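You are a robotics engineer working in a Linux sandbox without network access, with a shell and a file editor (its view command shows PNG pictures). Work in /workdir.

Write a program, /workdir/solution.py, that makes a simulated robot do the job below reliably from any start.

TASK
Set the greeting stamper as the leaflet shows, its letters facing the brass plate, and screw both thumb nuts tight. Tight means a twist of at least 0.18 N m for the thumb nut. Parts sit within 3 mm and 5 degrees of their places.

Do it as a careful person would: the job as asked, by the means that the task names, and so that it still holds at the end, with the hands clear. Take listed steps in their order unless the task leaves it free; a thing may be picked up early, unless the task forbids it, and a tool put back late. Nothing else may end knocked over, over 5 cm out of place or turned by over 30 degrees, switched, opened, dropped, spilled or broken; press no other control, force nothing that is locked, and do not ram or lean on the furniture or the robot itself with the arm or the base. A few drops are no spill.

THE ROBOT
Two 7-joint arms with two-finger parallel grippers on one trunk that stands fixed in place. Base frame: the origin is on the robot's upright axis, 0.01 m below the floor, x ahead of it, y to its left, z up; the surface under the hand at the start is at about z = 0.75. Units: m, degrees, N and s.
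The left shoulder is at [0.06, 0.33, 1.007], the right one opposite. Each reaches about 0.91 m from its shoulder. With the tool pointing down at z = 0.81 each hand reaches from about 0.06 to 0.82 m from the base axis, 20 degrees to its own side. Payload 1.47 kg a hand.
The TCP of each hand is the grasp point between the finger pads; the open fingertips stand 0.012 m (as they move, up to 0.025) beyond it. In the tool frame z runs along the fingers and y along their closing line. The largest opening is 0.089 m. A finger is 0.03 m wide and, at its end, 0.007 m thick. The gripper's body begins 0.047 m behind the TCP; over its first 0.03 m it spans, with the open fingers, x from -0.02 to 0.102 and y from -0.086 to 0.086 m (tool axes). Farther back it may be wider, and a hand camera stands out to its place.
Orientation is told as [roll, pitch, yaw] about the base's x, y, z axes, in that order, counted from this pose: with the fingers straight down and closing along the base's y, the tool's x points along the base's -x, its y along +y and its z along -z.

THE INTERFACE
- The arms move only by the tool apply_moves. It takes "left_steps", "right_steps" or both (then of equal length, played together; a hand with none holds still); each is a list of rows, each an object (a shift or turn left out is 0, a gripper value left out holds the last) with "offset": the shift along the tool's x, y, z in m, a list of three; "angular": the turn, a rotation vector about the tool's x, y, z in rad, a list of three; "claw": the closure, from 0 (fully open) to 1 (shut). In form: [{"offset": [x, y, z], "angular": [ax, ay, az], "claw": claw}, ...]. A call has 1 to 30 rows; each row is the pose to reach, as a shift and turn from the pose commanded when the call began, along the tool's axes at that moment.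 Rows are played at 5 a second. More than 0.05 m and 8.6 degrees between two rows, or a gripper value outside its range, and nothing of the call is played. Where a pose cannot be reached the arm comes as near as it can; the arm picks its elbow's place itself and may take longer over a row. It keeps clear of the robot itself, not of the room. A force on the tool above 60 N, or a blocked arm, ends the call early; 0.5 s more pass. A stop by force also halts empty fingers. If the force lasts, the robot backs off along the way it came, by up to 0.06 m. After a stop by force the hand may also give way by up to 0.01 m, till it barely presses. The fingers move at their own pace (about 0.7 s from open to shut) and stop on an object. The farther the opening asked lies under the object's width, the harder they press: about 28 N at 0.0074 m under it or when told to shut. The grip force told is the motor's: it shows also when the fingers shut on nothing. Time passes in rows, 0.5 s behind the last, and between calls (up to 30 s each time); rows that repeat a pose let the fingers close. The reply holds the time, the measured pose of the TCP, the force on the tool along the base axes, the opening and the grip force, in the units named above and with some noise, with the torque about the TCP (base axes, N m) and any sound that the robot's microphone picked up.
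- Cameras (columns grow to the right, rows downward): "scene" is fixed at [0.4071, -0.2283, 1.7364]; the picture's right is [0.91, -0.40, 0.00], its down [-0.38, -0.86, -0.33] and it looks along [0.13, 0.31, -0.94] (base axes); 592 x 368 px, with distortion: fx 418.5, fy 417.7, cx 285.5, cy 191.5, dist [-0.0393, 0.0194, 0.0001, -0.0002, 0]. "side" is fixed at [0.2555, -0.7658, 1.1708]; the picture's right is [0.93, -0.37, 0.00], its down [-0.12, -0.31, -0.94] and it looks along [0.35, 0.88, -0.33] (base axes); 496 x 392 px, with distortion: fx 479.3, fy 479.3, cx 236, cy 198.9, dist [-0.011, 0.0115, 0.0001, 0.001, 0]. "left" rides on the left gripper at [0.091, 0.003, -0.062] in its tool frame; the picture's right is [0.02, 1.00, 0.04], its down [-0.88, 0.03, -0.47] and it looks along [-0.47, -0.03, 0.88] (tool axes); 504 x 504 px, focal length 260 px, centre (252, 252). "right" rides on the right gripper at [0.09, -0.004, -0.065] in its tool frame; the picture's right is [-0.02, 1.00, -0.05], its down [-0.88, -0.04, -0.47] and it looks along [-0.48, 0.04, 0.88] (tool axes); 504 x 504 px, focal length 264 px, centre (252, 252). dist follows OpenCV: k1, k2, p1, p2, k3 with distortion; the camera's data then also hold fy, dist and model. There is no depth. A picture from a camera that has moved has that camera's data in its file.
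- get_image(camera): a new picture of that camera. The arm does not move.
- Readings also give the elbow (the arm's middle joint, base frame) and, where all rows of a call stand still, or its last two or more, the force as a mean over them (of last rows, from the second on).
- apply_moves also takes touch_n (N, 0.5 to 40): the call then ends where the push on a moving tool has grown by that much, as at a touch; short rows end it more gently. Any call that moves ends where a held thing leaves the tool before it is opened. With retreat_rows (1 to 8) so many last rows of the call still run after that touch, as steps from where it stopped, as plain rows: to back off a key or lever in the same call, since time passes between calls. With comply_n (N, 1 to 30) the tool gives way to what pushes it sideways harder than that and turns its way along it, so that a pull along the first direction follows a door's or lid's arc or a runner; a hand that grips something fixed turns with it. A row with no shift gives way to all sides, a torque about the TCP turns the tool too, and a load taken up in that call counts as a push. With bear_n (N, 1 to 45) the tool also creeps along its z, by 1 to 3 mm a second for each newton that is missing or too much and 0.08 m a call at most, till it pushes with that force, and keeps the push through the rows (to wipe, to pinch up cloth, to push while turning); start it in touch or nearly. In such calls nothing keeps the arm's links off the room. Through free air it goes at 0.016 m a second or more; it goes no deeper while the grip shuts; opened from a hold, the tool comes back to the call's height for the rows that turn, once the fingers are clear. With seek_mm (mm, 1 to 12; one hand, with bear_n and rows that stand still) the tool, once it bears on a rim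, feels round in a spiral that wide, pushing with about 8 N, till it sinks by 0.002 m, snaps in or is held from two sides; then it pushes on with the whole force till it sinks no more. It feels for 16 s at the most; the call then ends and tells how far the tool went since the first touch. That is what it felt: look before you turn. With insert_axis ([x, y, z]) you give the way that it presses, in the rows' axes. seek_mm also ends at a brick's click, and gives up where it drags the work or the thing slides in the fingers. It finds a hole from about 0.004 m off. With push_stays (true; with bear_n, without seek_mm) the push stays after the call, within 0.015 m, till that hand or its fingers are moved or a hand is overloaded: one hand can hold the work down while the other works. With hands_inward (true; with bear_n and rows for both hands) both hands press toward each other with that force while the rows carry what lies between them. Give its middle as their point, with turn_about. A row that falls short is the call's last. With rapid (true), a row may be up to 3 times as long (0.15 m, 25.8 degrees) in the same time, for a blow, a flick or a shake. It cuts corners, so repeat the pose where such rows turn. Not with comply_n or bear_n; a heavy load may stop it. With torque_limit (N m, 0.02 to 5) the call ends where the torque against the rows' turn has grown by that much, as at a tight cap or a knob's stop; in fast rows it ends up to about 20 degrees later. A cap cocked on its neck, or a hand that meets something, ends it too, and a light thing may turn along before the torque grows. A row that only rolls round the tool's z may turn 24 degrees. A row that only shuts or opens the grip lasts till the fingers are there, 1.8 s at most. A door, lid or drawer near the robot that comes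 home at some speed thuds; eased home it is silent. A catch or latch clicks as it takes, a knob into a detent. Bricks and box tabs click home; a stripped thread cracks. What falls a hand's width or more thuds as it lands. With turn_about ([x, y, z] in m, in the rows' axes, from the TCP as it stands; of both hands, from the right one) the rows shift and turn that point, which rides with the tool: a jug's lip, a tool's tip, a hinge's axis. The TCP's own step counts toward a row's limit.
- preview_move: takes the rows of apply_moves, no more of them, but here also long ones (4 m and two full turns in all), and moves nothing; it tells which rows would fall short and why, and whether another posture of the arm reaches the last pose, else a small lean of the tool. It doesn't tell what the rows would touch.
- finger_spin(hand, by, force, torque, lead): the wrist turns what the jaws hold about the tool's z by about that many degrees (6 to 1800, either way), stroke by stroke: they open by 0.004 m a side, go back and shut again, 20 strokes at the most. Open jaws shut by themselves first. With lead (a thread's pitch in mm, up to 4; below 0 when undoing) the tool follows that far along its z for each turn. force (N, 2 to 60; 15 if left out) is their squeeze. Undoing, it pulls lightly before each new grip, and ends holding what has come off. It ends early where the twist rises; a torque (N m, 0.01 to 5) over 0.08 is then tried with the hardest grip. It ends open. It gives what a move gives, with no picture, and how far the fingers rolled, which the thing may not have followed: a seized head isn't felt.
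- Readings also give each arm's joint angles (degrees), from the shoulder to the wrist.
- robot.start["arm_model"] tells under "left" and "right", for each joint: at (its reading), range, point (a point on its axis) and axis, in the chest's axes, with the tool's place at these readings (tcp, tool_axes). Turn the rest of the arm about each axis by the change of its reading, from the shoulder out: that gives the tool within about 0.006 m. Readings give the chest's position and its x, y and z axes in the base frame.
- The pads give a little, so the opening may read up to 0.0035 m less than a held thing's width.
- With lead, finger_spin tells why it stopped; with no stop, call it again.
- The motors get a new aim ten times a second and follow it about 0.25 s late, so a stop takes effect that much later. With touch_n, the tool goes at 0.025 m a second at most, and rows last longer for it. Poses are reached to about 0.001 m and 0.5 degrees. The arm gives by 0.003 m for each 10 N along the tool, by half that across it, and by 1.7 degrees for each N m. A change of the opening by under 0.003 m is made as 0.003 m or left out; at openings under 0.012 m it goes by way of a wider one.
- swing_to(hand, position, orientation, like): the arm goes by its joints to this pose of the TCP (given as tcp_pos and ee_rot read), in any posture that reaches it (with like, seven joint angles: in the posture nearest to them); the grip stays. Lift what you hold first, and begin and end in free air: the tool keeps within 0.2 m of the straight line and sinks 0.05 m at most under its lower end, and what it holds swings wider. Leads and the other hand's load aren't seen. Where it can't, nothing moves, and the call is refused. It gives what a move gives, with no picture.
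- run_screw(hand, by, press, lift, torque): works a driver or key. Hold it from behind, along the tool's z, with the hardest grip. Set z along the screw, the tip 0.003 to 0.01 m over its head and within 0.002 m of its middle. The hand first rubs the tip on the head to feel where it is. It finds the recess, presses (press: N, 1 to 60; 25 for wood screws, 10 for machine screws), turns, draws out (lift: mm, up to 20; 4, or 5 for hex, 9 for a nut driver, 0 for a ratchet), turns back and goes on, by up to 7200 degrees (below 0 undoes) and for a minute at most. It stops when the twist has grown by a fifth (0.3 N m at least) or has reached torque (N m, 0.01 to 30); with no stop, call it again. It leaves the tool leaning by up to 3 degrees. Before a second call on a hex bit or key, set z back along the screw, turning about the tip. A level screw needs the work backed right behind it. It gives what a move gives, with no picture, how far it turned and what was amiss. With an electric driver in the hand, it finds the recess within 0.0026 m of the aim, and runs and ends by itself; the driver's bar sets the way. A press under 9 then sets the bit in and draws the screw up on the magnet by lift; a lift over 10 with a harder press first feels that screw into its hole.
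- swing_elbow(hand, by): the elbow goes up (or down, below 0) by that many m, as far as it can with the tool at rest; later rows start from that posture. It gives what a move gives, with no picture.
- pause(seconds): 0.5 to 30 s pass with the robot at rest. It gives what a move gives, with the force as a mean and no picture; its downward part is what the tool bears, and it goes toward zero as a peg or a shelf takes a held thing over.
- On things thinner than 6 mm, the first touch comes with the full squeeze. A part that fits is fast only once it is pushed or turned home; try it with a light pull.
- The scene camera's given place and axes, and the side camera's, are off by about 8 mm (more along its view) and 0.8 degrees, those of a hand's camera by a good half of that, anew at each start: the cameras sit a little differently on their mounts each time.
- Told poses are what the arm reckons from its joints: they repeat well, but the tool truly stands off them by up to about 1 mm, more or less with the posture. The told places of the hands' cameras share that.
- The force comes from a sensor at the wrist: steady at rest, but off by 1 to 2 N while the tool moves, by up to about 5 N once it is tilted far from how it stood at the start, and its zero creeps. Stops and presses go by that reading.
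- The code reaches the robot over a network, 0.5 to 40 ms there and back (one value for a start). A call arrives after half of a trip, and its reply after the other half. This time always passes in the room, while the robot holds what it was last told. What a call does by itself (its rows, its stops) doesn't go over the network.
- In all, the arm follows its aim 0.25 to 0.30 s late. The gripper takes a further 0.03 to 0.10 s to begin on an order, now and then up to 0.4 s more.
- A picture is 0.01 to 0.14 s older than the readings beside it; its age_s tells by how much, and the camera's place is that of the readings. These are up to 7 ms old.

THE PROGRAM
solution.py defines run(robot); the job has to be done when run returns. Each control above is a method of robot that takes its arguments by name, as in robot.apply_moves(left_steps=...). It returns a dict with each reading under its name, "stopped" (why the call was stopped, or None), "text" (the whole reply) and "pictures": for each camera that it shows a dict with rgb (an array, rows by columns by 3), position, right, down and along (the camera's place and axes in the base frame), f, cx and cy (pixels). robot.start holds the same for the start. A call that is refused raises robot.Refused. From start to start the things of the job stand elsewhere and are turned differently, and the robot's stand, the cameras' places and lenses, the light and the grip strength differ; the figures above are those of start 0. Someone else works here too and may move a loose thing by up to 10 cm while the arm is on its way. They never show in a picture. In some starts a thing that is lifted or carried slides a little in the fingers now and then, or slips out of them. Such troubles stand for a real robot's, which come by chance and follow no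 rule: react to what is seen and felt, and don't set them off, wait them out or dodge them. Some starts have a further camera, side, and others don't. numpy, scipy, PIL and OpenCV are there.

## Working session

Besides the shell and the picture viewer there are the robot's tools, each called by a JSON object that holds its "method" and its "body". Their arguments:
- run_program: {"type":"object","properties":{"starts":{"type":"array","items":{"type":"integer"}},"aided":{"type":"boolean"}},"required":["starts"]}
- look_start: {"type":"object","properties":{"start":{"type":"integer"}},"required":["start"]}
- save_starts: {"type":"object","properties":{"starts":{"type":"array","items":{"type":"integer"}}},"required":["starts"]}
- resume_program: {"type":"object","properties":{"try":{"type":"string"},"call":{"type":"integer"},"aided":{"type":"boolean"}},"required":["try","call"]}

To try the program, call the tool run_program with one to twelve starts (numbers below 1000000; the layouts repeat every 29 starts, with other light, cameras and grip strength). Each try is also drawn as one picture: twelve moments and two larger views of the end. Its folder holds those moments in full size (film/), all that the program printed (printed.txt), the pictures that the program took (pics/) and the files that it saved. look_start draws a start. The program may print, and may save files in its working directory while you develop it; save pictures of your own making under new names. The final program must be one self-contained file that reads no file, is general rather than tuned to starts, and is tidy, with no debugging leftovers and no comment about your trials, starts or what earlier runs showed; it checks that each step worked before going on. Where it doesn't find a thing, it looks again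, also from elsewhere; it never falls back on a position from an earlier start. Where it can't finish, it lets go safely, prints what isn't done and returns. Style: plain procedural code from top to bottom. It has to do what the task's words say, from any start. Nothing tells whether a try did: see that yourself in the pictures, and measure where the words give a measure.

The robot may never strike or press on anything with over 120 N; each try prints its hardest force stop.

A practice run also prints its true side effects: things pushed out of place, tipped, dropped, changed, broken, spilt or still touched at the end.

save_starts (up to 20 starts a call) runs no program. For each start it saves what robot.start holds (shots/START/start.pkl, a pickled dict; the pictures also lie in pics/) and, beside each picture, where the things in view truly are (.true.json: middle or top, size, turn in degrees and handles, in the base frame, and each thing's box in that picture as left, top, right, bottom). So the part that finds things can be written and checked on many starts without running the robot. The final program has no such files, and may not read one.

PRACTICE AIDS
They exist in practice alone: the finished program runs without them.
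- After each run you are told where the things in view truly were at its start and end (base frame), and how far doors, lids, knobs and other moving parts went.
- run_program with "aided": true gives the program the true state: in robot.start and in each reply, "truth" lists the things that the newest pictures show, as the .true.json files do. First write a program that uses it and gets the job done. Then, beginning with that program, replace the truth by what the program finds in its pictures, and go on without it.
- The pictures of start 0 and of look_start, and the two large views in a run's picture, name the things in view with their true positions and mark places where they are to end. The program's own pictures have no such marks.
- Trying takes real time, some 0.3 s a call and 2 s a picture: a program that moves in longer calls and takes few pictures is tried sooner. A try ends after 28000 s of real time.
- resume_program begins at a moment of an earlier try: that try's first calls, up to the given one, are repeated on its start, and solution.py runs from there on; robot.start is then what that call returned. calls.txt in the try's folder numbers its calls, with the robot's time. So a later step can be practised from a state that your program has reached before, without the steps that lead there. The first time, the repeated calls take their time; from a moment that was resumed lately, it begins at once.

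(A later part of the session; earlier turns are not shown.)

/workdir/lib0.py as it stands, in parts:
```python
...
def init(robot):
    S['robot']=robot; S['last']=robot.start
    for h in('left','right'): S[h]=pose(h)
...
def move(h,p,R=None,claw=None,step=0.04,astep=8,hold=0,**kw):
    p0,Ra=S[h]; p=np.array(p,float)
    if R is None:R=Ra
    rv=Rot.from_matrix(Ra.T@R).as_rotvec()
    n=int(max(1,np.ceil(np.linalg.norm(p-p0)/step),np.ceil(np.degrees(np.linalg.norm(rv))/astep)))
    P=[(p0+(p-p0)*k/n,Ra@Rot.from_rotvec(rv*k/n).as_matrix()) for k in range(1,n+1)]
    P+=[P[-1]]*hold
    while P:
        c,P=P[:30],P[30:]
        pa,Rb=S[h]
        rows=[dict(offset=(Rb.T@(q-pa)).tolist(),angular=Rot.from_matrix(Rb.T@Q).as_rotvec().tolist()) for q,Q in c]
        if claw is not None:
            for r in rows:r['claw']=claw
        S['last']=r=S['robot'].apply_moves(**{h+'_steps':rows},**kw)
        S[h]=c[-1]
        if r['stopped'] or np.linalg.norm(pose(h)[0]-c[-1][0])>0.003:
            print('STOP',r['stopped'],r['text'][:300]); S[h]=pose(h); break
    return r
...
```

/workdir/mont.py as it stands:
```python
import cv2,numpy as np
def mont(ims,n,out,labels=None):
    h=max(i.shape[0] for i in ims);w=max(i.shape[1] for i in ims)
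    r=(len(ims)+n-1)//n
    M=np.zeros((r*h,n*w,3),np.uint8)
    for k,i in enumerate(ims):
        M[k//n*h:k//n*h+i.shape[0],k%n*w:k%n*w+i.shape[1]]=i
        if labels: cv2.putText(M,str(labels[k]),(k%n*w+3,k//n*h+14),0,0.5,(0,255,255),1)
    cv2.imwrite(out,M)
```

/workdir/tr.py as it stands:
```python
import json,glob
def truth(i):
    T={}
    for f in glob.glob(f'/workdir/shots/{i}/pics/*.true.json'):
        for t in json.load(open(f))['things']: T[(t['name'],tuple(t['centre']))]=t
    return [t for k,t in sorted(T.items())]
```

View /workdir/v/a.png

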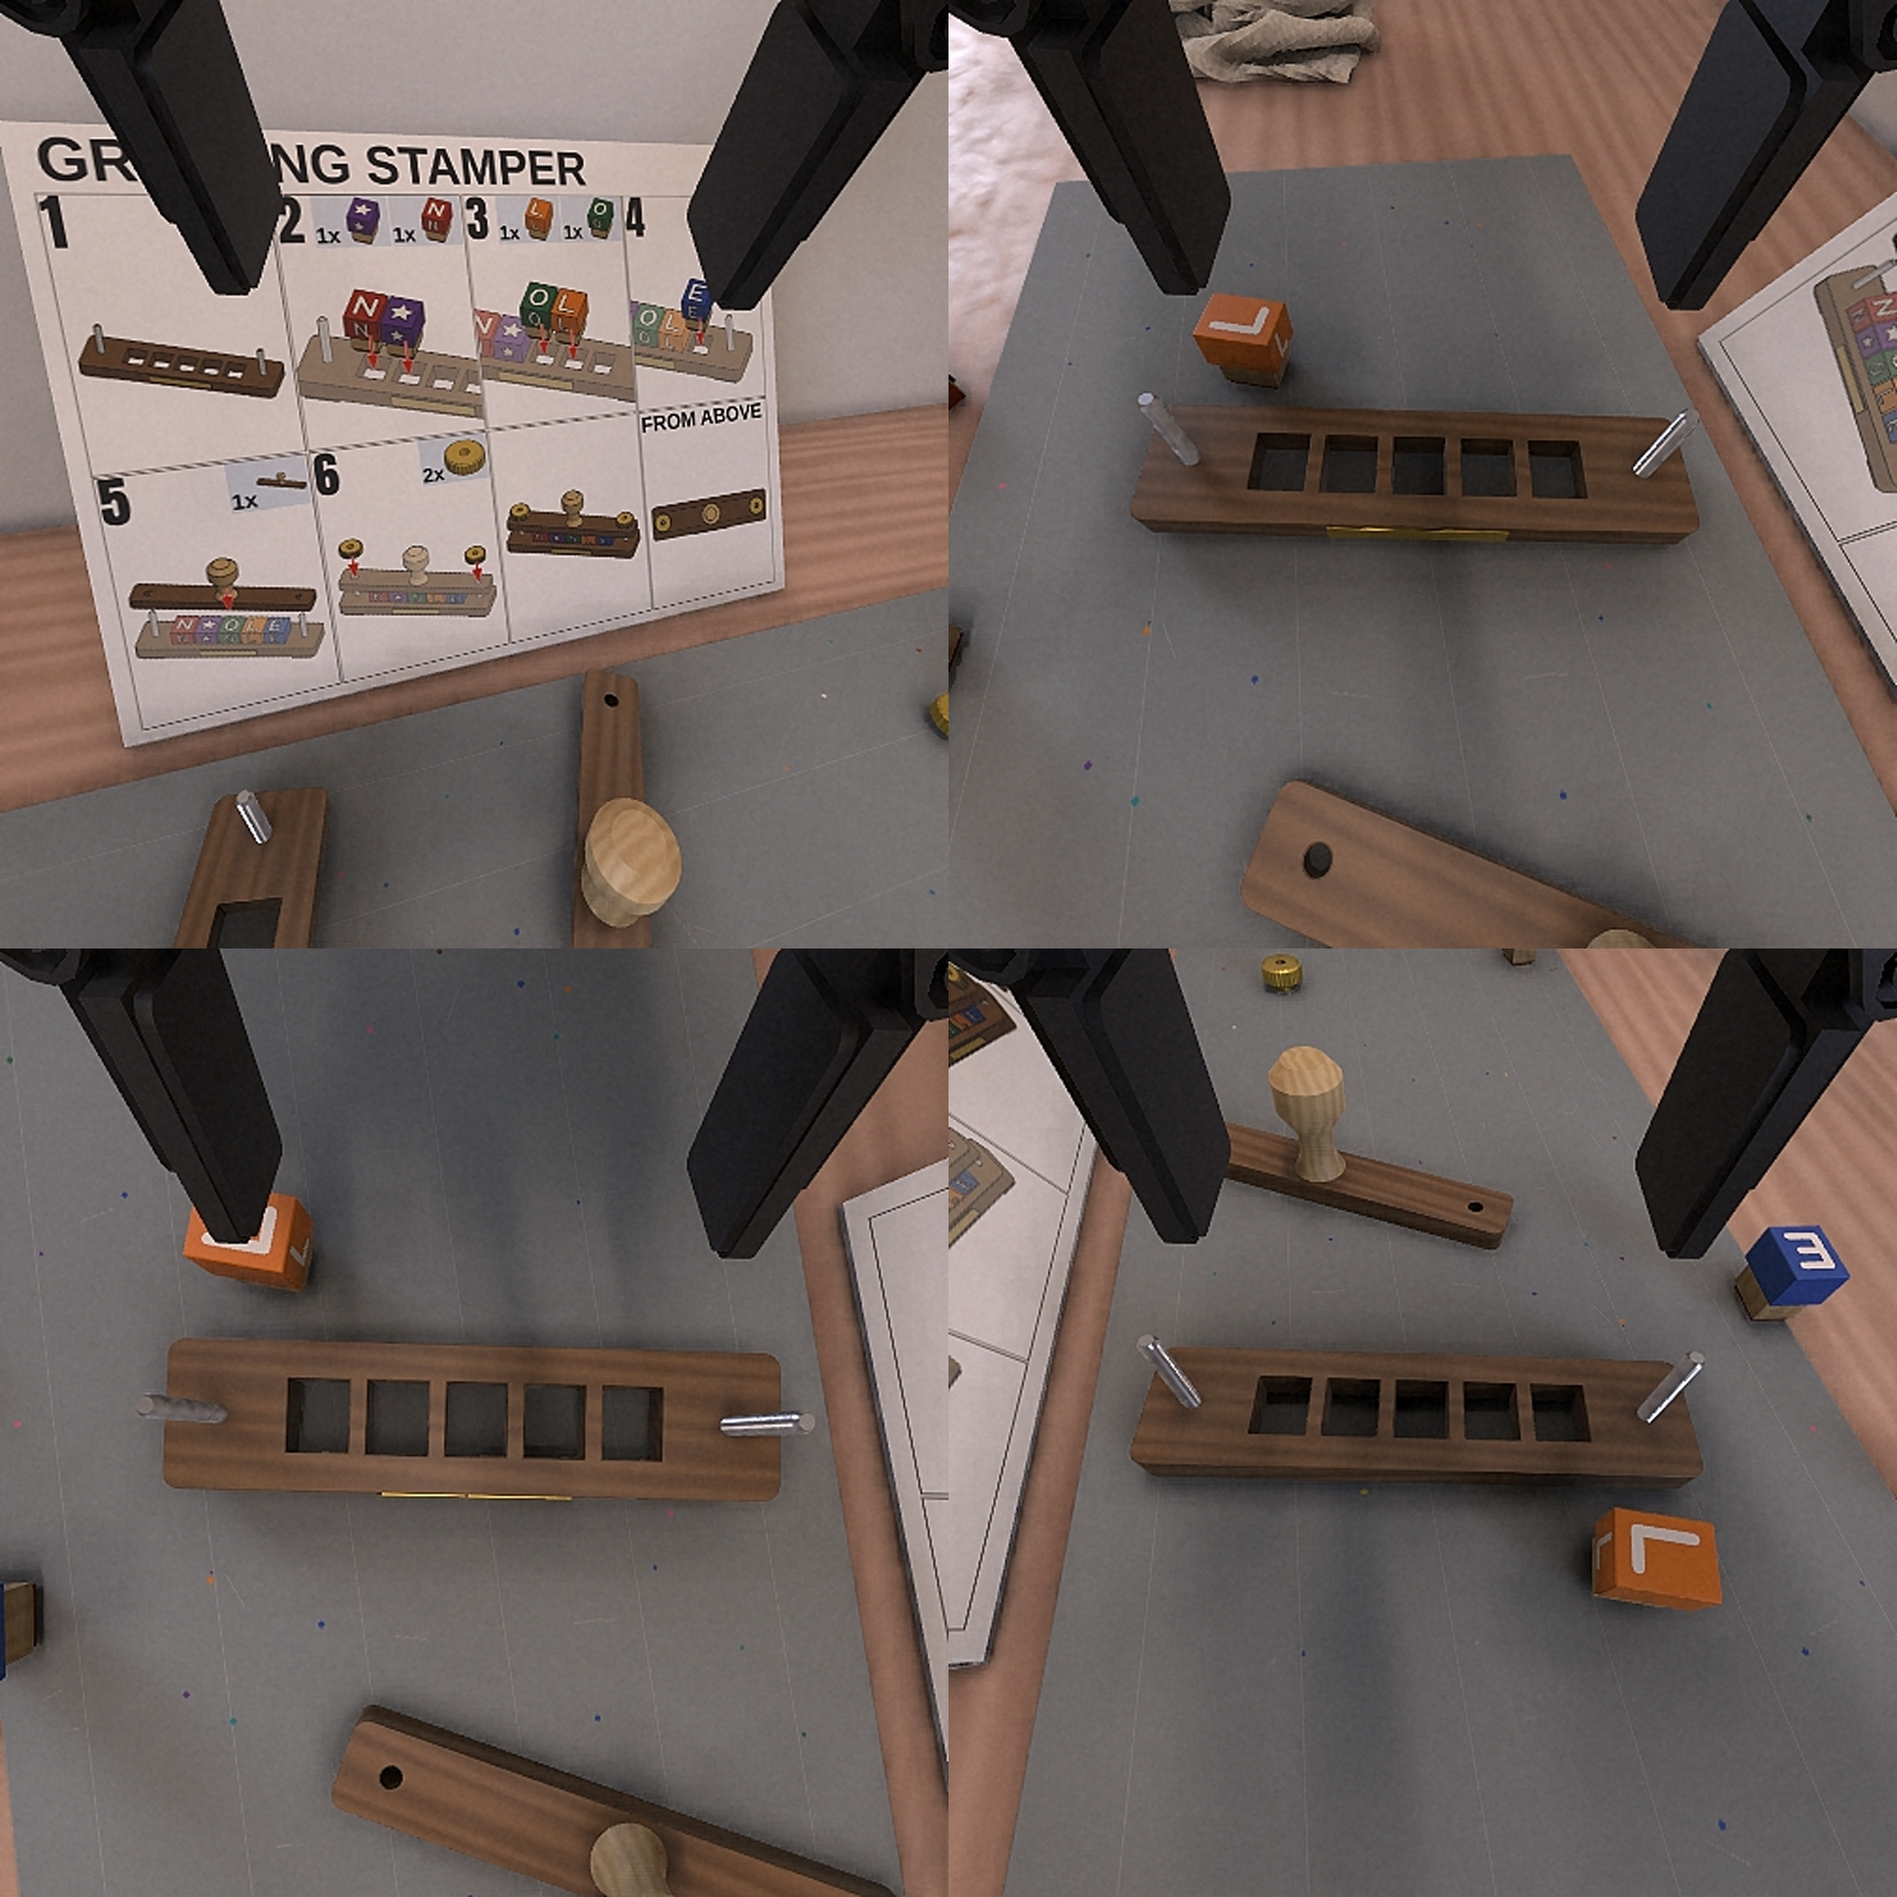

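```bash
cd /workdir; rm -f v/*.png; python3 -c "
import pickle
D=pickle.load(open(f'runs/004_start6/data.pkl','rb'))
print({k:v for k,v in D[0]['r'].items() if k!='truth'}, {k:v for k,v in D[0]['pic'].items() if k!='rgb'})
from mont import *
ims=[cv2.resize(((d['pic']['rgb'][290:,:,::-1]/255.)**0.6*255).astype('uint8'),None,fx=1.4,fy=1.4,interpolation=cv2.INTER_CUBIC) for d in D[:4]]
mont(ims,2,'v/a.png')
"; grep -E "STOP|left_joint|left_ee|left_tcp" runs/004_start25/printed.txt | head -20 | paste - - - -
```

```text
{'stopped': None, 'taken': ''} {'position': array([0.496 , 0.1025, 0.9221]), 'right': array([-0.0162,  0.9988, -0.0451]), 'down': array([0.8303, 0.0385, 0.556 ]), 'along': array([ 0.5571, -0.0284, -0.83  ]), 'f': 241.4, 'cx': 252.0, 'cy': 252.0, 'age_s': 0.02}
STOP None clock: 30.7	left_tcp_pos: [0.6422, -0.0027, 0.8818]	left_ee_rot: [0.0, -0.3, -73.4]	left_joint angles: [175.3, -77.3, -89.0, 60.4, -79.4, 96.7, 163.0]
STOP None clock: 31.9	left_tcp_pos: [0.6426, -0.0016, 0.8867]	left_ee_rot: [-0.1, -0.2, -92.0]	left_joint angles: [175.6, -74.3, -93.5, 59.7, -74.5, 94.8, 143.5]
STOP None clock: 33.0	left_tcp_pos: [0.6422, -0.0008, 0.893]	left_ee_rot: [0.2, -0.3, -111.5]	left_joint angles: [175.3, -74.1, -92.6, 59.8, -74.7, 95.4, 124.1]
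STOP None clock: 34.7	left_tcp_pos: [0.6434, 0.0013, 0.8962]	left_ee_rot: [0.1, -0.3, -150.9]	left_joint angles: [175.7, -73.2, -93.7, 58.9, -73.4, 95.4, 84.0]
STOP None clock: 36.2	left_tcp_pos: [0.6438, 0.0019, 0.9003]	left_ee_rot: [0.3, 0.1, -177.8]	left_joint angles: [175.5, -72.8, -93.8, 59.1, -73.1, 95.3, 57.1]
```

View /workdir/v/a.png

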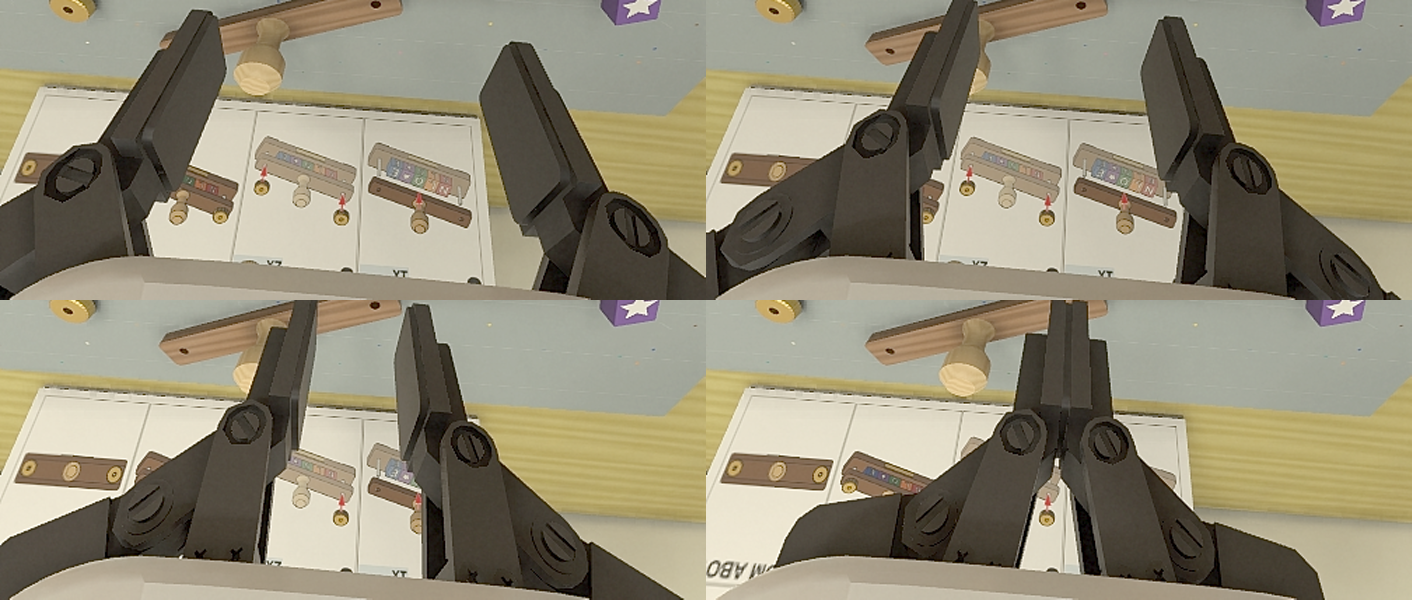

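```bash
cd /workdir; cat > dev.py <<'E'
import numpy as np, cv2, pickle
from scipy.spatial.transform import Rotation as Rot
from scipy.optimize import least_squares
from tr import truth
from mont import mont
np.set_printoptions(precision=3,suppress=True,linewidth=170)
R0=np.diag([-1.,1,-1])
def rpy(r): return Rot.from_euler('xyz',r,degrees=True).as_matrix()@R0
def Rz(d): return Rot.from_euler('z',d,degrees=True).as_matrix()
def H(R,p):
    M=np.eye(4);M[:3,:3]=R;M[:3,3]=p;return M
def D6(v): return H(Rot.from_rotvec(np.radians(v[3:6])).as_matrix(),np.array(v[:3])/1000)
def told(p):
    R=np.array([p['right'],p['down'],p['along']]).T
    u,_,vt=np.linalg.svd(R); return H(u@vt,p['position'])
def proj(C,p,X):
    q=(X-C[:3,3])@C[:3,:3]
    return q[:,:2]/q[:,2:]*p['f']+[p['cx']-.5,p['cy']-.5]
def xf(M,X): return X@M[:3,:3].T+M[:3,3]
def seg(a,b,n,m=0.12):
    a=np.array(a,float);b=np.array(b,float);t=np.linspace(m,1-m,n)[:,None]
    return np.hstack([a+(b-a)*t,np.tile((b-a)/np.linalg.norm(b-a),(n,1))])
def rect(cx,w,d,z,nx,ny,m=0.12):
    c=[(cx-w/2,-d/2,z),(cx+w/2,-d/2,z),(cx+w/2,d/2,z),(cx-w/2,d/2,z)]
    return np.vstack([seg(c[i],c[(i+1)%4],(nx,ny)[i%2],m) for i in range(4)])
def circ(cx,r,z,n):
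    a=np.arange(n)*2*np.pi/n
    return np.c_[cx+r*np.cos(a),r*np.sin(a),a*0+z,-np.sin(a),np.cos(a),a*0]
def search(img,u,t,reach):
    n=np.c_[t[:,1],-t[:,0]]
    s=np.arange(-reach-1,reach+1.01,0.5)
    g=u[:,None,None]+n[:,None,None]*s[None,:,None,None]+t[:,None,None]*np.array([-1.,0,1])[None,None,:,None]
    g=g.reshape(len(u),-1,2).astype('f4')
    v=cv2.remap(img,g[...,0],g[...,1],cv2.INTER_LINEAR,borderMode=cv2.BORDER_REPLICATE).reshape(len(u),len(s),3,-1).mean(2)
    gr=np.linalg.norm(v[:,2:]-v[:,:-2],axis=2)
    s=s[1:-1]
    pk=(gr[:,1:-1]>=gr[:,2:])&(gr[:,1:-1]>=gr[:,:-2])
    k=np.argmax(gr[:,1:-1]*pk*np.exp(-0.5*(s[1:-1]/reach*1.2)**2),1)+1
    i=np.arange(len(u));a,b,c=gr[i,k-1],gr[i,k],gr[i,k+1]
    off=s[k]+0.25*np.clip((a-c)/np.minimum(a-2*b+c,-1e-6),-1,1)
    ok=pk[i,k-1]&(b>4)&(u.min(1)>4)&(u.max(1)<499)
    return u+n*off[:,None],n,ok
def prep(p): return cv2.GaussianBlur(p['rgb'].astype('f4'),(0,0),0.7)
def fit(fun,x,imgs,reaches,prior=None,free=None):
    # fun(x)-> list of (u,u2,valid)
    x=np.array(x,float); free=np.arange(len(x)) if free is None else np.array(free)
    for reach in reaches:
        M=[]
        for img,(u,u2,val) in zip(imgs,fun(x)):
            t=u2-u;t/=np.linalg.norm(t,axis=1)[:,None]
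            q,n,ok=search(img,u,t,reach);M.append((q,n,ok&val))
        def res(x): return np.concatenate([((u-q)*n).sum(1)[ok] for (u,_,_),(q,n,ok) in zip(fun(x),M)])
        r0=res(x);J=np.array([(res(x+np.eye(len(x))[i]*1e-2)-r0)*100 for i in free]).T
        d=np.zeros(len(free))
        for it in range(12):
            r=r0+J@d; w=1/(1+(r/max(reach*0.18,0.3))**2)**2
            d=-np.linalg.solve(J.T@(J*w[:,None])+np.eye(len(free))*0.01,J.T@(w*r0))
        x[free]+=d
    return x,r,M
def load(run,s):
    D=pickle.load(open(f'/workdir/runs/{run}_start{s}/data.pkl','rb'))
    st=pickle.load(open(f'/workdir/shots/{s}/start.pkl','rb'))
    mt={h:np.linalg.inv(H(rpy(st[h+'_ee_rot']),st[h+'_tcp_pos']))@told(st['pictures'][h]) for h in('left','right')}
    for d in D: d['tool']=told(d['pic'])@np.linalg.inv(mt[d['h']]); d['img']=prep(d['pic'])
    return D,mt,{t['name']:t for t in truth(s)}
def draw(p,u,k=3,pad=15,col=(0,255,0),box=None):
    x0,y0=np.maximum(u.min(0)-pad,0).astype(int);x1,y1=np.minimum(u.max(0)+pad,504).astype(int)
    if box: x0,y0,x1,y1=box
    im=cv2.resize(((p['rgb'][y0:y1,x0:x1,::-1]/255.)**0.75*255).astype('u1'),None,fx=k,fy=k,interpolation=cv2.INTER_CUBIC)
    for a in u: cv2.circle(im,tuple(np.round(((a-[x0,y0]+.5)*k-.5)*8).astype(int)),8,col,-1,cv2.LINE_AA,3)
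    return im
E
cat > c1.py <<'E'
from dev import *
def fmodel(g): # L W pitch pw pd
    return np.vstack([rect(0,188,g[0],0,40,10,0.12)]+[rect((i-2)*g[1],g[2],g[3],0,6,6,0.15) for i in range(5)])
out={}
for s in (1,2,6,8,13,17,25,28):
    D,mt,T=load('004',s); f=T['stamper frame']
    for h in('left','right'):
        V=[d for d in D if d['h']==h and d['tag'] in('spin','spin2','tilt')]
        def one(d,C,F,sc,g):
            m=fmodel(g);X=xf(F,m[:,:3]*sc/1e5);X2=xf(F,(m[:,:3]+m[:,3:])*sc/1e5)
            u=proj(C,d['pic'],X); return u,proj(C,d['pic'],X2),u[:,1]<330
        g0=[46,24,19.2,23.2];sc=f['size'][0]/0.188*100
        F0=H(Rz(f['yaw']),f['centre'][:2]+[f['foot_top_z'][0]+0.012])
        # coarse image shift by darkness
        def fun(x):
            F=H(Rz(f['yaw']+x[3]),F0[:3,3]+x[:3]/1000)
            return [one(d,d['tool']@D6(x[5:11])@mt[h],F,x[4],x[11:]) for d in V]
        best=None
        rng=np.random.default_rng(0)
        for tr in range(12):
            x=np.r_[0,0,0,0,sc,rng.normal(0,2.5,3)*(tr>0),0,0,0,g0]
            x,r,M=fit(fun,x,[d['img'] for d in V],[10,8,6,4],free=[0,1,2,3,5,6,8,9,10])
            q=np.mean(abs(r)<1)
            if best is None or q>best[0]: best=(q,x)
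            if q>0.75:break
        x,r,M=fit(fun,best[1],[d['img'] for d in V],[3,2,2,1.5])
        print(s,h[0],x[:5],x[5:11],x[11:],'%.2f %.2f'%(np.median(abs(r)),np.mean(abs(r)<1)),'%.1f'%sc)
        out[s,h]=x
        if s==6:
          for d in V:
            def f1(y):
                F=H(Rz(f['yaw']+y[3]),F0[:3,3]+y[:3]/1000)@D6([0,0,0,y[4],y[5],0])
                return [one(d,d['tool']@D6(x[5:11])@mt[h],F,x[4],x[11:])]
            y,r,_=fit(f1,np.r_[x[:4],0,0],[d['img']],[2,1.5]); print('    ',d['tag'],y-np.r_[x[:4],0,0],len(r),'%.2f'%np.median(abs(r)))
pickle.dump(out,open('cal1.pkl','wb'))
E
time python3 c1.py
```

```text
1 l [  0.225   0.22    4.527   0.147 102.978] [ 0.42  -3.171  0.108  0.218 -0.281  0.228] [45.805 24.008 18.691 22.546] 0.17 0.97 102.7
1 r [ -0.226  -0.232  11.04   -2.117 103.431] [-1.872  4.013  0.74  -0.017 -0.055  2.215] [45.861 24.015 18.905 22.912] 0.17 0.96 102.7
2 l [ -0.38    0.127   4.318   0.36  105.257] [ 0.725 -0.536 -0.466 -0.13  -0.125 -0.129] [45.73  24.    18.727 22.619] 0.14 0.97 105.3
2 r [  0.44   -0.18    4.674   0.099 105.24 ] [-3.814  1.559 -1.266  0.227 -0.042  0.494] [45.79  24.038 18.6   22.522] 0.21 0.98 105.3
6 l [ -0.107  -0.287   4.082   0.389 101.27 ] [ 3.922 -8.097 -0.432  0.091  0.408 -0.304] [45.771 24.079 18.967 22.892] 0.15 0.98 102.1
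     spin [-0.104 -0.093  0.348 -0.087  0.026  0.139] 220 0.07
     spin [ 0.015  0.123 -0.554  0.024 -0.712 -0.317] 220 0.15
     spin [-0.27   0.056 -0.565 -0.064  0.338 -0.097] 219 0.09
     spin [-0.204  0.208 -0.227  0.034  0.12   0.22 ] 219 0.10
     spin [ 0.187 -0.077 -0.245 -0.207  0.566  0.242] 219 0.18
     spin [-0.122  0.312  0.35   0.095  0.503 -0.097] 220 0.08
     spin2 [ 0.358 -0.013 -0.45  -0.213  1.101  0.527] 220 0.13
     spin2 [ 0.221 -0.073  0.74   0.047  0.133  0.27 ] 220 0.13
     spin2 [ 0.221 -0.077 -0.686  0.092  0.143 -0.366] 220 0.09
     tilt [ 0.125  0.013 -0.317 -0.015 -0.473 -0.015] 220 0.07
     tilt [-0.264  0.133  0.665 -0.129  0.926  0.483] 184 0.08
     tilt [ 0.02  -0.06   0.128 -0.011 -0.282  0.104] 220 0.07
6 r [ -1.948   0.228   3.929   0.437 101.237] [-2.829  2.6    5.503 -0.532  0.595 -0.607] [45.738 24.103 18.918 22.689] 0.18 0.97 102.1
     spin [-0.067 -0.024  0.473  0.039  0.497  0.147] 217 0.11
     spin [-0.099  0.34   0.442  0.17   0.484 -0.129] 219 0.10
     spin [-0.253  0.008 -0.088 -0.103 -0.234  0.263] 208 0.18
     spin [ 0.051 -0.049 -0.059 -0.09  -0.118 -0.043] 219 0.09
     spin [-0.326  0.134 -0.84   0.018  0.567  0.24 ] 216 0.11
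     spin [ 0.116  0.035 -0.873  0.028 -0.209  0.093] 209 0.15
     spin2 [-0.119 -0.07  -0.65  -0.036  1.76   0.086] 218 0.12
     spin2 [-0.212  0.021 -0.261  0.086  0.316  0.175] 218 0.10
     spin2 [-0.33   0.44   1.047  0.04   0.117 -0.076] 220 0.11
     tilt [-0.066  0.621  0.706  0.092  0.381 -0.144] 160 0.10
     tilt [-0.27  -0.084  0.358 -0.041  0.139  0.074] 219 0.11
     tilt [-0.318  0.203  0.325  0.054 -0.006  0.163] 220 0.07
8 l [  1.354   1.239   3.921  -0.167 105.301] [ 1.67  -1.523  0.264  0.125  0.495 -0.314] [45.939 24.037 18.844 22.739] 0.16 0.98 105.3
8 r [  0.318   0.312   3.722  -0.209 105.057] [ 0.852 -3.399  0.997  0.003  0.316  0.091] [45.891 24.071 18.786 22.699] 0.14 0.98 105.3
13 l [ -0.024  -1.015  -0.264  -0.916 104.623] [ 5.685  0.61  -4.092  0.097 -0.182  0.442] [45.787 24.003 18.742 22.65 ] 0.16 0.97 105.9
13 r [  0.477  -0.395   5.573  -0.269 105.443] [-0.49  -1.194  2.121 -0.163  0.079  0.104] [45.794 24.029 18.558 22.439] 0.16 0.99 105.9
17 l [-0.171 -0.45   2.533  0.388 92.355] [-1.463 -4.592 -3.681  0.221 -0.449 -0.143] [45.888 24.045 18.459 22.386] 0.15 0.98 92.6
17 r [-0.016 -0.21  -1.468  1.722 92.06 ] [-0.619  2.436 -0.862 -0.332  0.491 -1.311] [45.811 24.062 18.7   22.684] 0.16 0.96 92.6
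25 l [  0.514   0.132   4.083  -0.23  103.   ] [ 2.76  -0.669 -3.77  -0.39  -0.14  -0.459] [45.863 24.037 18.534 22.454] 0.19 0.97 103.2
25 r [  0.157  -0.724  -8.001  -2.851 101.841] [ 6.776  0.556  1.609  0.619 -0.114  2.291] [45.867 24.064 18.888 22.874] 0.21 0.94 103.2
28 l [ -0.051  -0.11    3.617  -0.057 102.959] [ 2.523 -2.056 -6.863 -0.128  0.215  0.529] [45.747 24.065 18.862 22.872] 0.15 0.98 103.2
28 r [  0.018  -0.043   4.493  -0.446 102.63 ] [ 3.04  -0.5   -1.76   0.59   0.064  0.164] [45.896 24.067 18.866 22.791] 0.16 0.96 103.2
real	0m12.205s
user	0m11.743s
sys	0m0.447s
```

```bash
cd /workdir; rm -f v/*.png; cat > c2.py <<'E'
from dev import *
cal=pickle.load(open('cal1.pkl','rb'))
ims=[]
for s,h in((2,'left'),(8,'right')):
    D,mt,T=load('004',s)
    V=[d for d in D if d['h']==h]
    C=D6(cal[s,h][5:11])@mt[h]; print(C[:3])
    A=np.mean([d['pic']['rgb'] for d in V if d['tag'] in('spin','spin2','tilt')],0)
    for rgb,w,z in((A,0.0887,0.012),(V[3]['pic']['rgb'],0,0.025)):
        p=dict(V[0]['pic'],rgb=np.clip(rgb*2.2,0,255))
        X=np.array([[x,-w/2-y,z-dz] for x in(-.015,.015) for y in(0,.007) for dz in (0,.03)])
        u=proj(C,p,X); c=u.mean(0).astype(int)
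        ims.append(draw(p,u,4,box=(c[0]-55,c[1]-65,c[0]+55,c[1]+75)))
mont(ims,4,'v/a.png')
E
python3 c2.py
```

```text
[[-0.058 -0.865 -0.498  0.085]
 [ 0.995 -0.089  0.039  0.006]
 [-0.078 -0.494  0.866 -0.062]]
[[ 0.001 -0.854 -0.52   0.094]
 [ 0.999  0.025 -0.04  -0.007]
 [ 0.048 -0.52   0.853 -0.061]]
```

View /workdir/v/a.png

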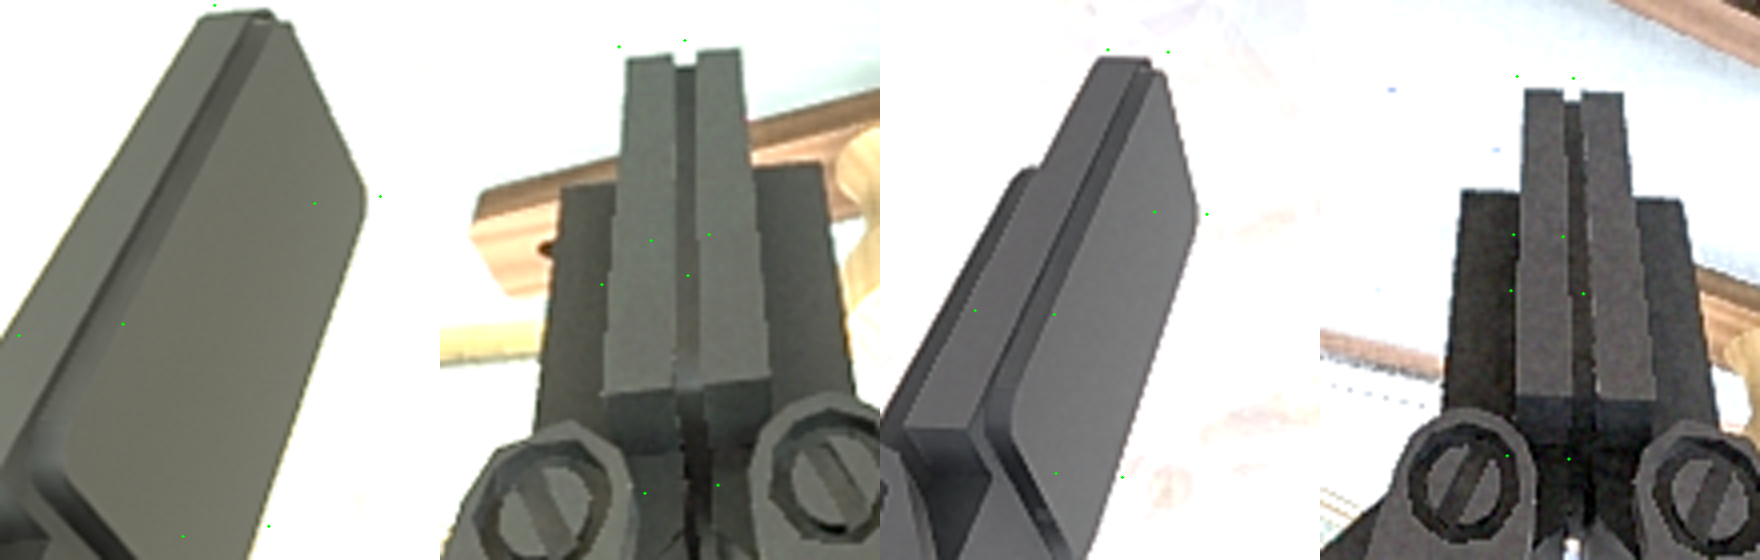

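```bash
cd /workdir; rm -f v/*.png; cat > c3.py <<'E'
from dev import *
cal=pickle.load(open('cal1.pkl','rb'))
def fmodel(g):
    return np.vstack([rect(0,g[3],g[0],0,40,10,0.12)]+[rect((i-2)*24,g[1],g[2],0,6,6,0.15) for i in range(5)])
# state, a, b, n
E=[(0,(-14.5,44.5,-22),(-14.5,44.5,6),24),(0,(-10.5,44.5,10),(10.5,44.5,10),16),(0,(15,46.5,10.5),(15,49.8,10.5),5),(0,(16,50.5,-4),(16,50.5,7.5),10),
   (1,(15,2.2,23),(15,5.2,23),5),(1,(16,6,6),(16,6,21),10),(1,(7.5,8,7),(7.5,11,7),5),(1,(7.5,12,-12),(7.5,12,5),12)]
def fing(state,e):
    out=[]
    for k,(st,a,b,n) in enumerate(E):
        if st!=state: continue
        a=np.array(a,float);b=np.array(b,float);ax=np.where(a==b)[0]
        o=np.zeros(3);o[ax]=e[2*k:2*k+2]
        for sg in(1,-1): out.append(seg((a+o)*[1,sg,1],(b+o)*[1,sg,1],n,0))
    return np.vstack(out)
def pj(C,p,m): return proj(C,p,m[:,:3]/1e3),proj(C,p,(m[:,:3]+m[:,3:])/1e3),np.ones(len(m),bool)
sets=[]
for s in (1,2,6,8,13,17,25,28):
    D,mt,T=load('004',s); f=T['stamper frame']
    for h in('left','right'):
        A=[d for d in D if d['h']==h]
        V=[d for d in A if d['tag'] in('spin','spin2','tilt')]
        G=[(A[0],0),(A[5],0),(A[7],0),(A[3],1)]
        def ffun(c,e,G=G,m=mt[h]): return [pj(D6(c)@m,d['pic'],fing(st,e)) for d,st in G]
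        def fun(x,V=V,f=f,m0=mt[h],ffun=ffun):
            F=H(Rz(f['yaw']+x[3]),np.array(f['centre'][:2]+[f['foot_top_z'][0]+0.012])+x[:3]/1000)
            m=fmodel(x[11:15]);X=xf(F,m[:,:3]*x[4]/1e5);X2=xf(F,(m[:,:3]+m[:,3:])*x[4]/1e5);o=[]
            for d in V:
                C=d['tool']@D6(x[5:11])@m0;u=proj(C,d['pic'],X);o.append((u,proj(C,d['pic'],X2),u[:,1]<330))
            return o+ffun(x[5:11],x[15:])
        sets.append(dict(k=(s,h),fun=fun,ffun=ffun,imgs=[d['img'] for d in V]+[d['img'] for d,_ in G],x=cal[s,h][:11].copy(),G=G,sc=f['size'][0]/1.88e-3))
g=np.r_[45.8,18.75,22.65,187.8,np.zeros(16)]
for S in sets:
    x=S['x']; a=x[10]; x[10]=0; x[3]+=a; x[5:8]=Rz(-a)@x[5:8]
    c,r,M=fit(lambda c:S['ffun'](c,g[4:]),x[5:11],S['imgs'][-4:],[12,8,5,3],free=[0,1,2])
    x[2]-=c[2]-x[7]; x[7]=c[2]
N=len(sets)
for reach in(4,3,3,2,2,1.5,1.5):
    L=[]
    for S in sets:
        x=np.r_[S['x'],g];M=[]
        for img,(u,u2,val) in zip(S['imgs'],S['fun'](x)):
            t=u2-u;t/=np.linalg.norm(t,axis=1)[:,None];q,n,ok=search(img,u,t,reach);M.append((q,n,ok&val))
        res=lambda x:np.concatenate([((u-q)*n).sum(1)[ok] for (u,_,_),(q,n,ok) in zip(S['fun'](x),M)])
        r0=res(x);L.append((r0,np.array([(res(x+d*1e-2)-r0)*100 for d in np.eye(len(x))]).T))
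    d=np.zeros(N*11+20)
    for it in range(8):
        A=np.eye(len(d))*0.01;b=np.zeros(len(d));A[-16:,-16:]+=np.eye(16)*1.0;b[-16:]+=g[4:]*1.0
        for i,(r0,J) in enumerate(L):
            ix=np.r_[i*11:i*11+11,N*11:N*11+20];r=r0+J@d[ix];w=1/(1+(r/max(reach*.25,.4))**2)**2
            A[np.ix_(ix,ix)]+=J.T@(J*w[:,None]);b[ix]+=J.T@(w*r0)
        d=-np.linalg.solve(A,b)
    for i,S in enumerate(sets):S['x']+=d[i*11:i*11+11]
    g+=d[-20:]
print(g)
ims=[];dd=[]
for S in sets:
    c,r,M=fit(lambda c:S['ffun'](c,g[4:]),S['x'][5:11],S['imgs'][-4:],[3,2,2,1.5])
    print(S['k'][0],S['k'][1][0],S['x'],'%.1f'%S['sc'],c-S['x'][5:11],'%.2f'%np.median(abs(r))); dd.append(c-S['x'][5:11])
print(np.std(dd,0),np.mean([S['x'] for S in sets],0))
pickle.dump(({S['k']:S['x'] for S in sets},g),open('cal2.pkl','wb'))
for k,(st,a,b,n) in enumerate(E):
    a=np.array(a,float);b=np.array(b,float);ax=np.where(a==b)[0];o=np.zeros(3);o[ax]=g[4+2*k:6+2*k];print(st,(a+o).round(2),(b+o).round(2),n)
E
time python3 c3.py
```

```text
[ 45.729  18.724  22.645 187.691   0.048  -0.073  -0.213   0.534   0.122   0.035  -0.154   0.848   0.071  -0.343  -0.026  -0.024   2.717   3.518   0.632   0.922]
1 l [  0.22    0.235   4.786  -0.032 102.788   0.003  -3.166   0.318   0.219  -0.194   0.409] 102.7 [ 0.023  0.016 -0.024 -0.018  0.278  0.042] 0.10
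1 r [ -0.254  -0.211   4.064  -0.03  102.95   -2.655   3.949   8.763  -0.067   0.125   0.136] 102.7 [-0.051  0.031  0.032  0.097 -0.022  0.138] 0.09
2 l [ -0.388   0.112   4.634   0.418 105.146   0.464  -0.44   -0.551  -0.077  -0.059  -0.17 ] 105.3 [-0.008 -0.005 -0.008  0.048 -0.016 -0.025] 0.05
2 r [  0.337  -0.079   4.754   0.34  105.324  -3.997   1.635  -1.267   0.257   0.016   0.265] 105.3 [ 0.013 -0.039  0.019 -0.045  0.36  -0.165] 0.10
6 l [ -0.099  -0.305   3.752   0.349 101.974   4.433  -8.011  -0.856   0.132   0.367  -0.247] 102.1 [ 0.084  0.126 -0.256 -0.112 -0.306  0.252] 0.08
6 r [ -1.938   0.256   3.313   0.15  101.931  -2.151   2.357   5.39   -0.617   0.435  -0.36 ] 102.1 [-0.025  0.018  0.017  0.046 -0.143  0.101] 0.14
8 l [  1.349   1.236   4.395  -0.14  105.524   1.414  -1.505  -0.325   0.145   0.607  -0.353] 105.3 [-0.011 -0.009 -0.133  0.031 -0.653 -0.111] 0.14
8 r [  0.326   0.307   3.906  -0.128 105.227   0.669  -3.108   0.978   0.121   0.353   0.067] 105.3 [-0.018  0.015 -0.043  0.086 -0.226  0.014] 0.08
13 l [ -0.048  -0.992   4.207  -0.253 105.716   7.027   0.185 -10.11   -0.065  -0.379  -0.298] 105.9 [-0.054  0.093  0.168 -0.068  0.426  0.224] 0.07
13 r [  0.497  -0.356   5.245  -0.315 105.638  -0.22   -0.764   2.331   0.019  -0.013   0.21 ] 105.9 [ 0.092 -0.002  0.167 -0.281  0.679 -0.101] 0.14
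17 l [-0.176 -0.442  2.766  0.36  92.485 -1.509 -4.306 -4.064  0.335 -0.404 -0.072] 92.6 [ 0.034 -0.009 -0.027 -0.044  0.584 -0.041] 0.13
17 r [-0.004 -0.303  3.208  0.406 92.577 -0.08   2.512 -6.175 -0.304  0.385  0.018] 92.6 [ 0.058 -0.007 -0.009  0.052 -0.201 -0.06 ] 0.10
25 l [  0.517   0.163   4.367  -0.44  103.077   2.511  -0.474  -4.053  -0.315  -0.017  -0.226] 103.2 [ 0.013 -0.03  -0.059 -0.126  0.341 -0.04 ] 0.10
25 r [  0.127  -0.707  -9.548   0.424 101.85    6.332   0.081   3.568   0.59   -0.034  -0.962] 103.2 [-0.021  0.004  0.008  0.047 -0.093  0.024] 0.16
28 l [ -0.06   -0.102   4.002  -0.121 102.867   2.023  -1.956  -6.64   -0.094   0.293   0.595] 103.2 [ 0.004  0.001  0.016 -0.039 -0.286  0.014] 0.06
28 r [  0.04   -0.071   3.996  -0.347 103.019   3.301  -0.736  -1.361   0.502  -0.024   0.038] 103.2 [-0.006 -0.056  0.047 -0.015 -0.348 -0.13 ] 0.10
[0.041 0.044 0.097 0.093 0.366 0.117] [  0.028  -0.079   3.241   0.04  102.381   1.098  -0.859  -0.878   0.049   0.091  -0.059]
0 [-14.45  44.43 -22.  ] [-14.45  44.43   6.  ] 24
0 [-10.5   44.29  10.53] [10.5  44.29 10.53] 16
0 [15.12 46.5  10.53] [15.12 49.8  10.53] 5
0 [15.85 51.35 -4.  ] [15.85 51.35  7.5 ] 10
1 [15.07  2.2  22.66] [15.07  5.2  22.66] 5
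1 [15.97  5.98  6.  ] [15.97  5.98 21.  ] 10
1 [10.22  8.   10.52] [10.22 11.   10.52] 5
1 [  8.13  12.92 -12.  ] [ 8.13 12.92  5.  ] 12
real	0m10.004s
user	0m10.344s
sys	0m0.788s
```

```bash
cd /workdir; cat lib0.py > solution.py; cat >> solution.py <<'E'
D=[]
def snap(h,tag):
    r=S['last']; p=S['robot'].get_image(camera=h)['pictures'][h]
    D.append(dict(tag=tag,h=h,pic=p,r={k:v for k,v in r.items() if k not in('pictures','text')}))
def run(robot):
    init(robot)
    T={t['name']:t for t in robot.start['truth']}
    f=np.array(T['stamper frame']['centre']); z0=T['stamper frame']['foot_top_z'][0]
    for h,sg in(('left',1),('right',-1)): move(h,[0.40,sg*0.40,1.0],Rz(sg*60)@R0)
    h='right'
    n=np.array([0.627,-0.14,0.757])
    move(h,n+[0,0,0.1],Rz(-60)@R0,claw=1,hold=4); snap(h,'shut')
    move(h,n+[0,0,0.1],claw=0,hold=6); snap(h,'open')
    move(h,n+[0,0,0.04],Rz(-20)@R0,hold=2); snap(h,'nut')
    move(h,n+[0,0,0.1],Rz(-150)@R0)
    move(h,n+[0,0,0.1],Rz(-270)@R0)
    move(h,n+[0,0,0.015],hold=2); snap(h,'nut')
    move(h,n+[0,0,0.018],Rz(-270)@Rot.from_euler('y',-22,degrees=True).as_matrix()@R0,hold=2); snap(h,'nut'); robot.get_image(camera='side')
    move(h,n+[0,0,0.1],Rz(-270)@R0)
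    for p,y in(([0.66,-0.03,0.85],-270),([0.64,0.03,0.85],-300),([0.66,-0.01,0.85],-200),([0.66,-0.01,0.85],-120),([0.64,0.03,0.85],-30),([0.60,0.0,0.95],-30)):
        move(h,p,Rz(y)@R0,hold=2); snap(h,'frame')
    move(h,[0.4,-0.4,1.0],Rz(-60)@R0)
    h='left'
    move(h,[0.6,0.15,0.95],Rz(20)@R0,claw=1,hold=4); snap(h,'shut')
    move(h,[0.6,0.15,0.95],claw=0,hold=6); snap(h,'open')
    move(h,[0.75,0.09,0.85],Rz(8)@Rot.from_euler('y',-22,degrees=True).as_matrix()@R0,hold=2); snap(h,'cover')
    move(h,[0.72,0.13,0.85],Rz(8)@R0,hold=2); snap(h,'cover')
    for y in (100,190,280):
        move(h,[0.72,0.13,0.85],Rz(y)@R0,hold=2); snap(h,'cover'); robot.get_image(camera='side')
    b=np.array([0.545,0.119,0.766])
    move(h,b+[0,0,0.1])
    for y in (298,253,163,118,73,28):
        move(h,b+[0,0,0.035],Rz(y)@R0,hold=2); snap(h,'block')
    move(h,b+[0,0,0.1])
    move(h,[0.6,0.25,0.8],claw=1,hold=3)
    for cl in (1,0.7,0.5,0):
        move(h,[0.6,0.25,0.785],claw=cl,hold=4)
        r=move(h,[0.6,0.25,0.755],step=0.0012,touch_n=3)
        print('touch',cl,r['left_width'],r['left_tcp_pos'],r['left_force'],r['stopped'])
    move(h,[0.6,0.25,0.85])
    pickle.dump(D,open('data.pkl','wb'))
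E
sed -i "s/,r\['text'\]\[:300\])/)/" solution.py lib0.py
```

```text
(no output)
```

{"method": "run_program", "body": {"starts": [2], "aided": true}}

```text
start 2: the program ran to its end; ended at 102 s after 70 calls; force stops 0; side effects: none; picture: runs/005_start2/film.png
truly, at the start (base frame, m): stamper frame middle [0.674, 0.053, 0.776], turned 84.0 degrees; red type block middle [0.619, 0.148, 0.766], turned 133.0 degrees; orange type block middle [0.496, -0.372, 0.766], turned 53.0 degrees; green type block middle [0.555, -0.145, 0.766], turned -158.0 degrees; purple type block middle [0.56, -0.068, 0.766], turned -129.0 degrees; blue type block middle [0.545, 0.119, 0.766], turned -152.0 degrees; stamper cover middle [0.771, 0.083, 0.78], turned 98.0 degrees; thumb nut middle [0.627, -0.14, 0.757], turned 12.0 degrees; thumb nut middle [0.72, -0.316, 0.757], turned -153.0 degrees; stamper parts board middle [0.659, -0.072, 0.747], turned -95.0 degrees
truly, at the end (base frame, m): stamper frame middle [0.674, 0.053, 0.776], turned 84.0 degrees; red type block middle [0.619, 0.148, 0.766], turned 133.0 degrees; orange type block middle [0.496, -0.372, 0.766], turned 53.0 degrees; green type block middle [0.554, -0.146, 0.766], turned -161.0 degrees; purple type block middle [0.56, -0.068, 0.766], turned -129.0 degrees; blue type block middle [0.545, 0.119, 0.766], turned -152.0 degrees; stamper cover middle [0.771, 0.083, 0.78], turned 98.0 degrees; thumb nut middle [0.627, -0.14, 0.757], turned 12.0 degrees; thumb nut middle [0.72, -0.316, 0.757], turned -153.0 degrees; painted t-shirt middle [0.666, 0.5, 0.776], its own corners (two of the hem, then the upper outer ends) [[0.746, 0.498, 0.746], [0.673, 0.496, 0.746], [0.626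, 0.603, 0.745], [0.714, 0.419, 0.745]], the middle of its top edge [0.585, 0.53, 0.749], 20% lying open; stamper parts board middle [0.659, -0.072, 0.747], turned -95.0 degrees
STOP None
STOP None
STOP stopped in row 11 (left hand): the force on the tool changed by as much as was asked; the commanded pose now lies on the row's line, as far along as the tool got
touch 1 0.0 [0.5999, 0.2497, 0.7741] [-0.3, -0.4, -0.2] stopped in row 11 (left hand): the force on the tool changed by as much as was asked; the commanded pose now lies on the row's line, as far along as the tool got
STOP stopped in row 12 (left hand): the force on the tool changed by as much as was asked; the commanded pose now lies on the row's line, as far along as the tool got
touch 0.7 0.0268 [0.6004, 0.2501, 0.775] [-0.2, -0.4, -0.1] stopped in row 12 (left hand): the force on the tool changed by as much as was asked; the commanded pose now lies on the row's line, as far along as the tool got
STOP stopped in row 12 (left hand): the force on the tool changed by as much as was asked; the commanded pose now lies on the row's line, as far along as the tool got
touch 0.5 0.0449 [0.5991, 0.2503, 0.7735] [-0.2, -0.7, 0.0] stopped in row 12 (left hand): the force on the tool changed by as much as was asked; the commanded pose now lies on the row's line, as far along as the tool got
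STOP stopped in row 23 (left hand): the force on the tool changed by as much as was asked; the commanded pose now lies on the row's line, as far along as the tool got
touch 0 0.0888 [0.6012, 0.2496, 0.7622] [-0.4, -0.3, 0.5] stopped in row 23 (left hand): the force on the tool changed by as much as was asked; the commanded pose now lies on the row's line, as far along as the tool got
```

```bash
cd /workdir; rm -f v/*.png; cat > c4.py <<'E'
from dev import *
cal,g=pickle.load(open('cal2.pkl','rb'))
D,mt,T=load('005',2)
for d in D: d['C']=d['tool']@D6(cal[2,d['h']][5:11])@mt[d['h']]
sc=1.0525
def rect_view(d,c,half,hz,k=8):
    # picture rectified on the vertical plane through c facing the camera
    v=c-d['C'][:3,3];t=np.array([v[1],-v[0],0]);t/=np.linalg.norm(t)
    a=np.arange(-half,half,1/k);z=np.arange(hz[1],hz[0],-1/k)
    X=c+(a[None,:,None]*t+z[:,None,None]*np.array([0,0,1]))*sc/1000
    u=proj(d['C'],d['pic'],X.reshape(-1,3)).reshape(len(z),len(a),2).astype('f4')
    return cv2.remap(((d['pic']['rgb'][...,::-1]/255.)**.7*255).astype('u1'),u[...,0],u[...,1],cv2.INTER_CUBIC)
if __name__=='__main__':
  ims=[rect_view(d,np.array([0.627,-0.14,0.750]),20,(-15,30),8) for d in D if d['tag']=='nut'][1:]
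  ims+=[rect_view(d,np.array([0.72,-0.316,0.750]),20,(-15,30),8) for d in D if d['tag']=='nut'][:1]
  ims+=[rect_view(d,np.array([0.771,0.083,0.750]),40,(-15,75),4) for d in D if d['tag']=='cover'][:1]
  mont(ims,4,'v/a.png')
  import glob
  mont([cv2.imread(f) for f in sorted(glob.glob('runs/005_start2/pics/*side.png'))[1:4]],3,'v/b.png')
E
python3 c4.py
```

```text
(no output)
```

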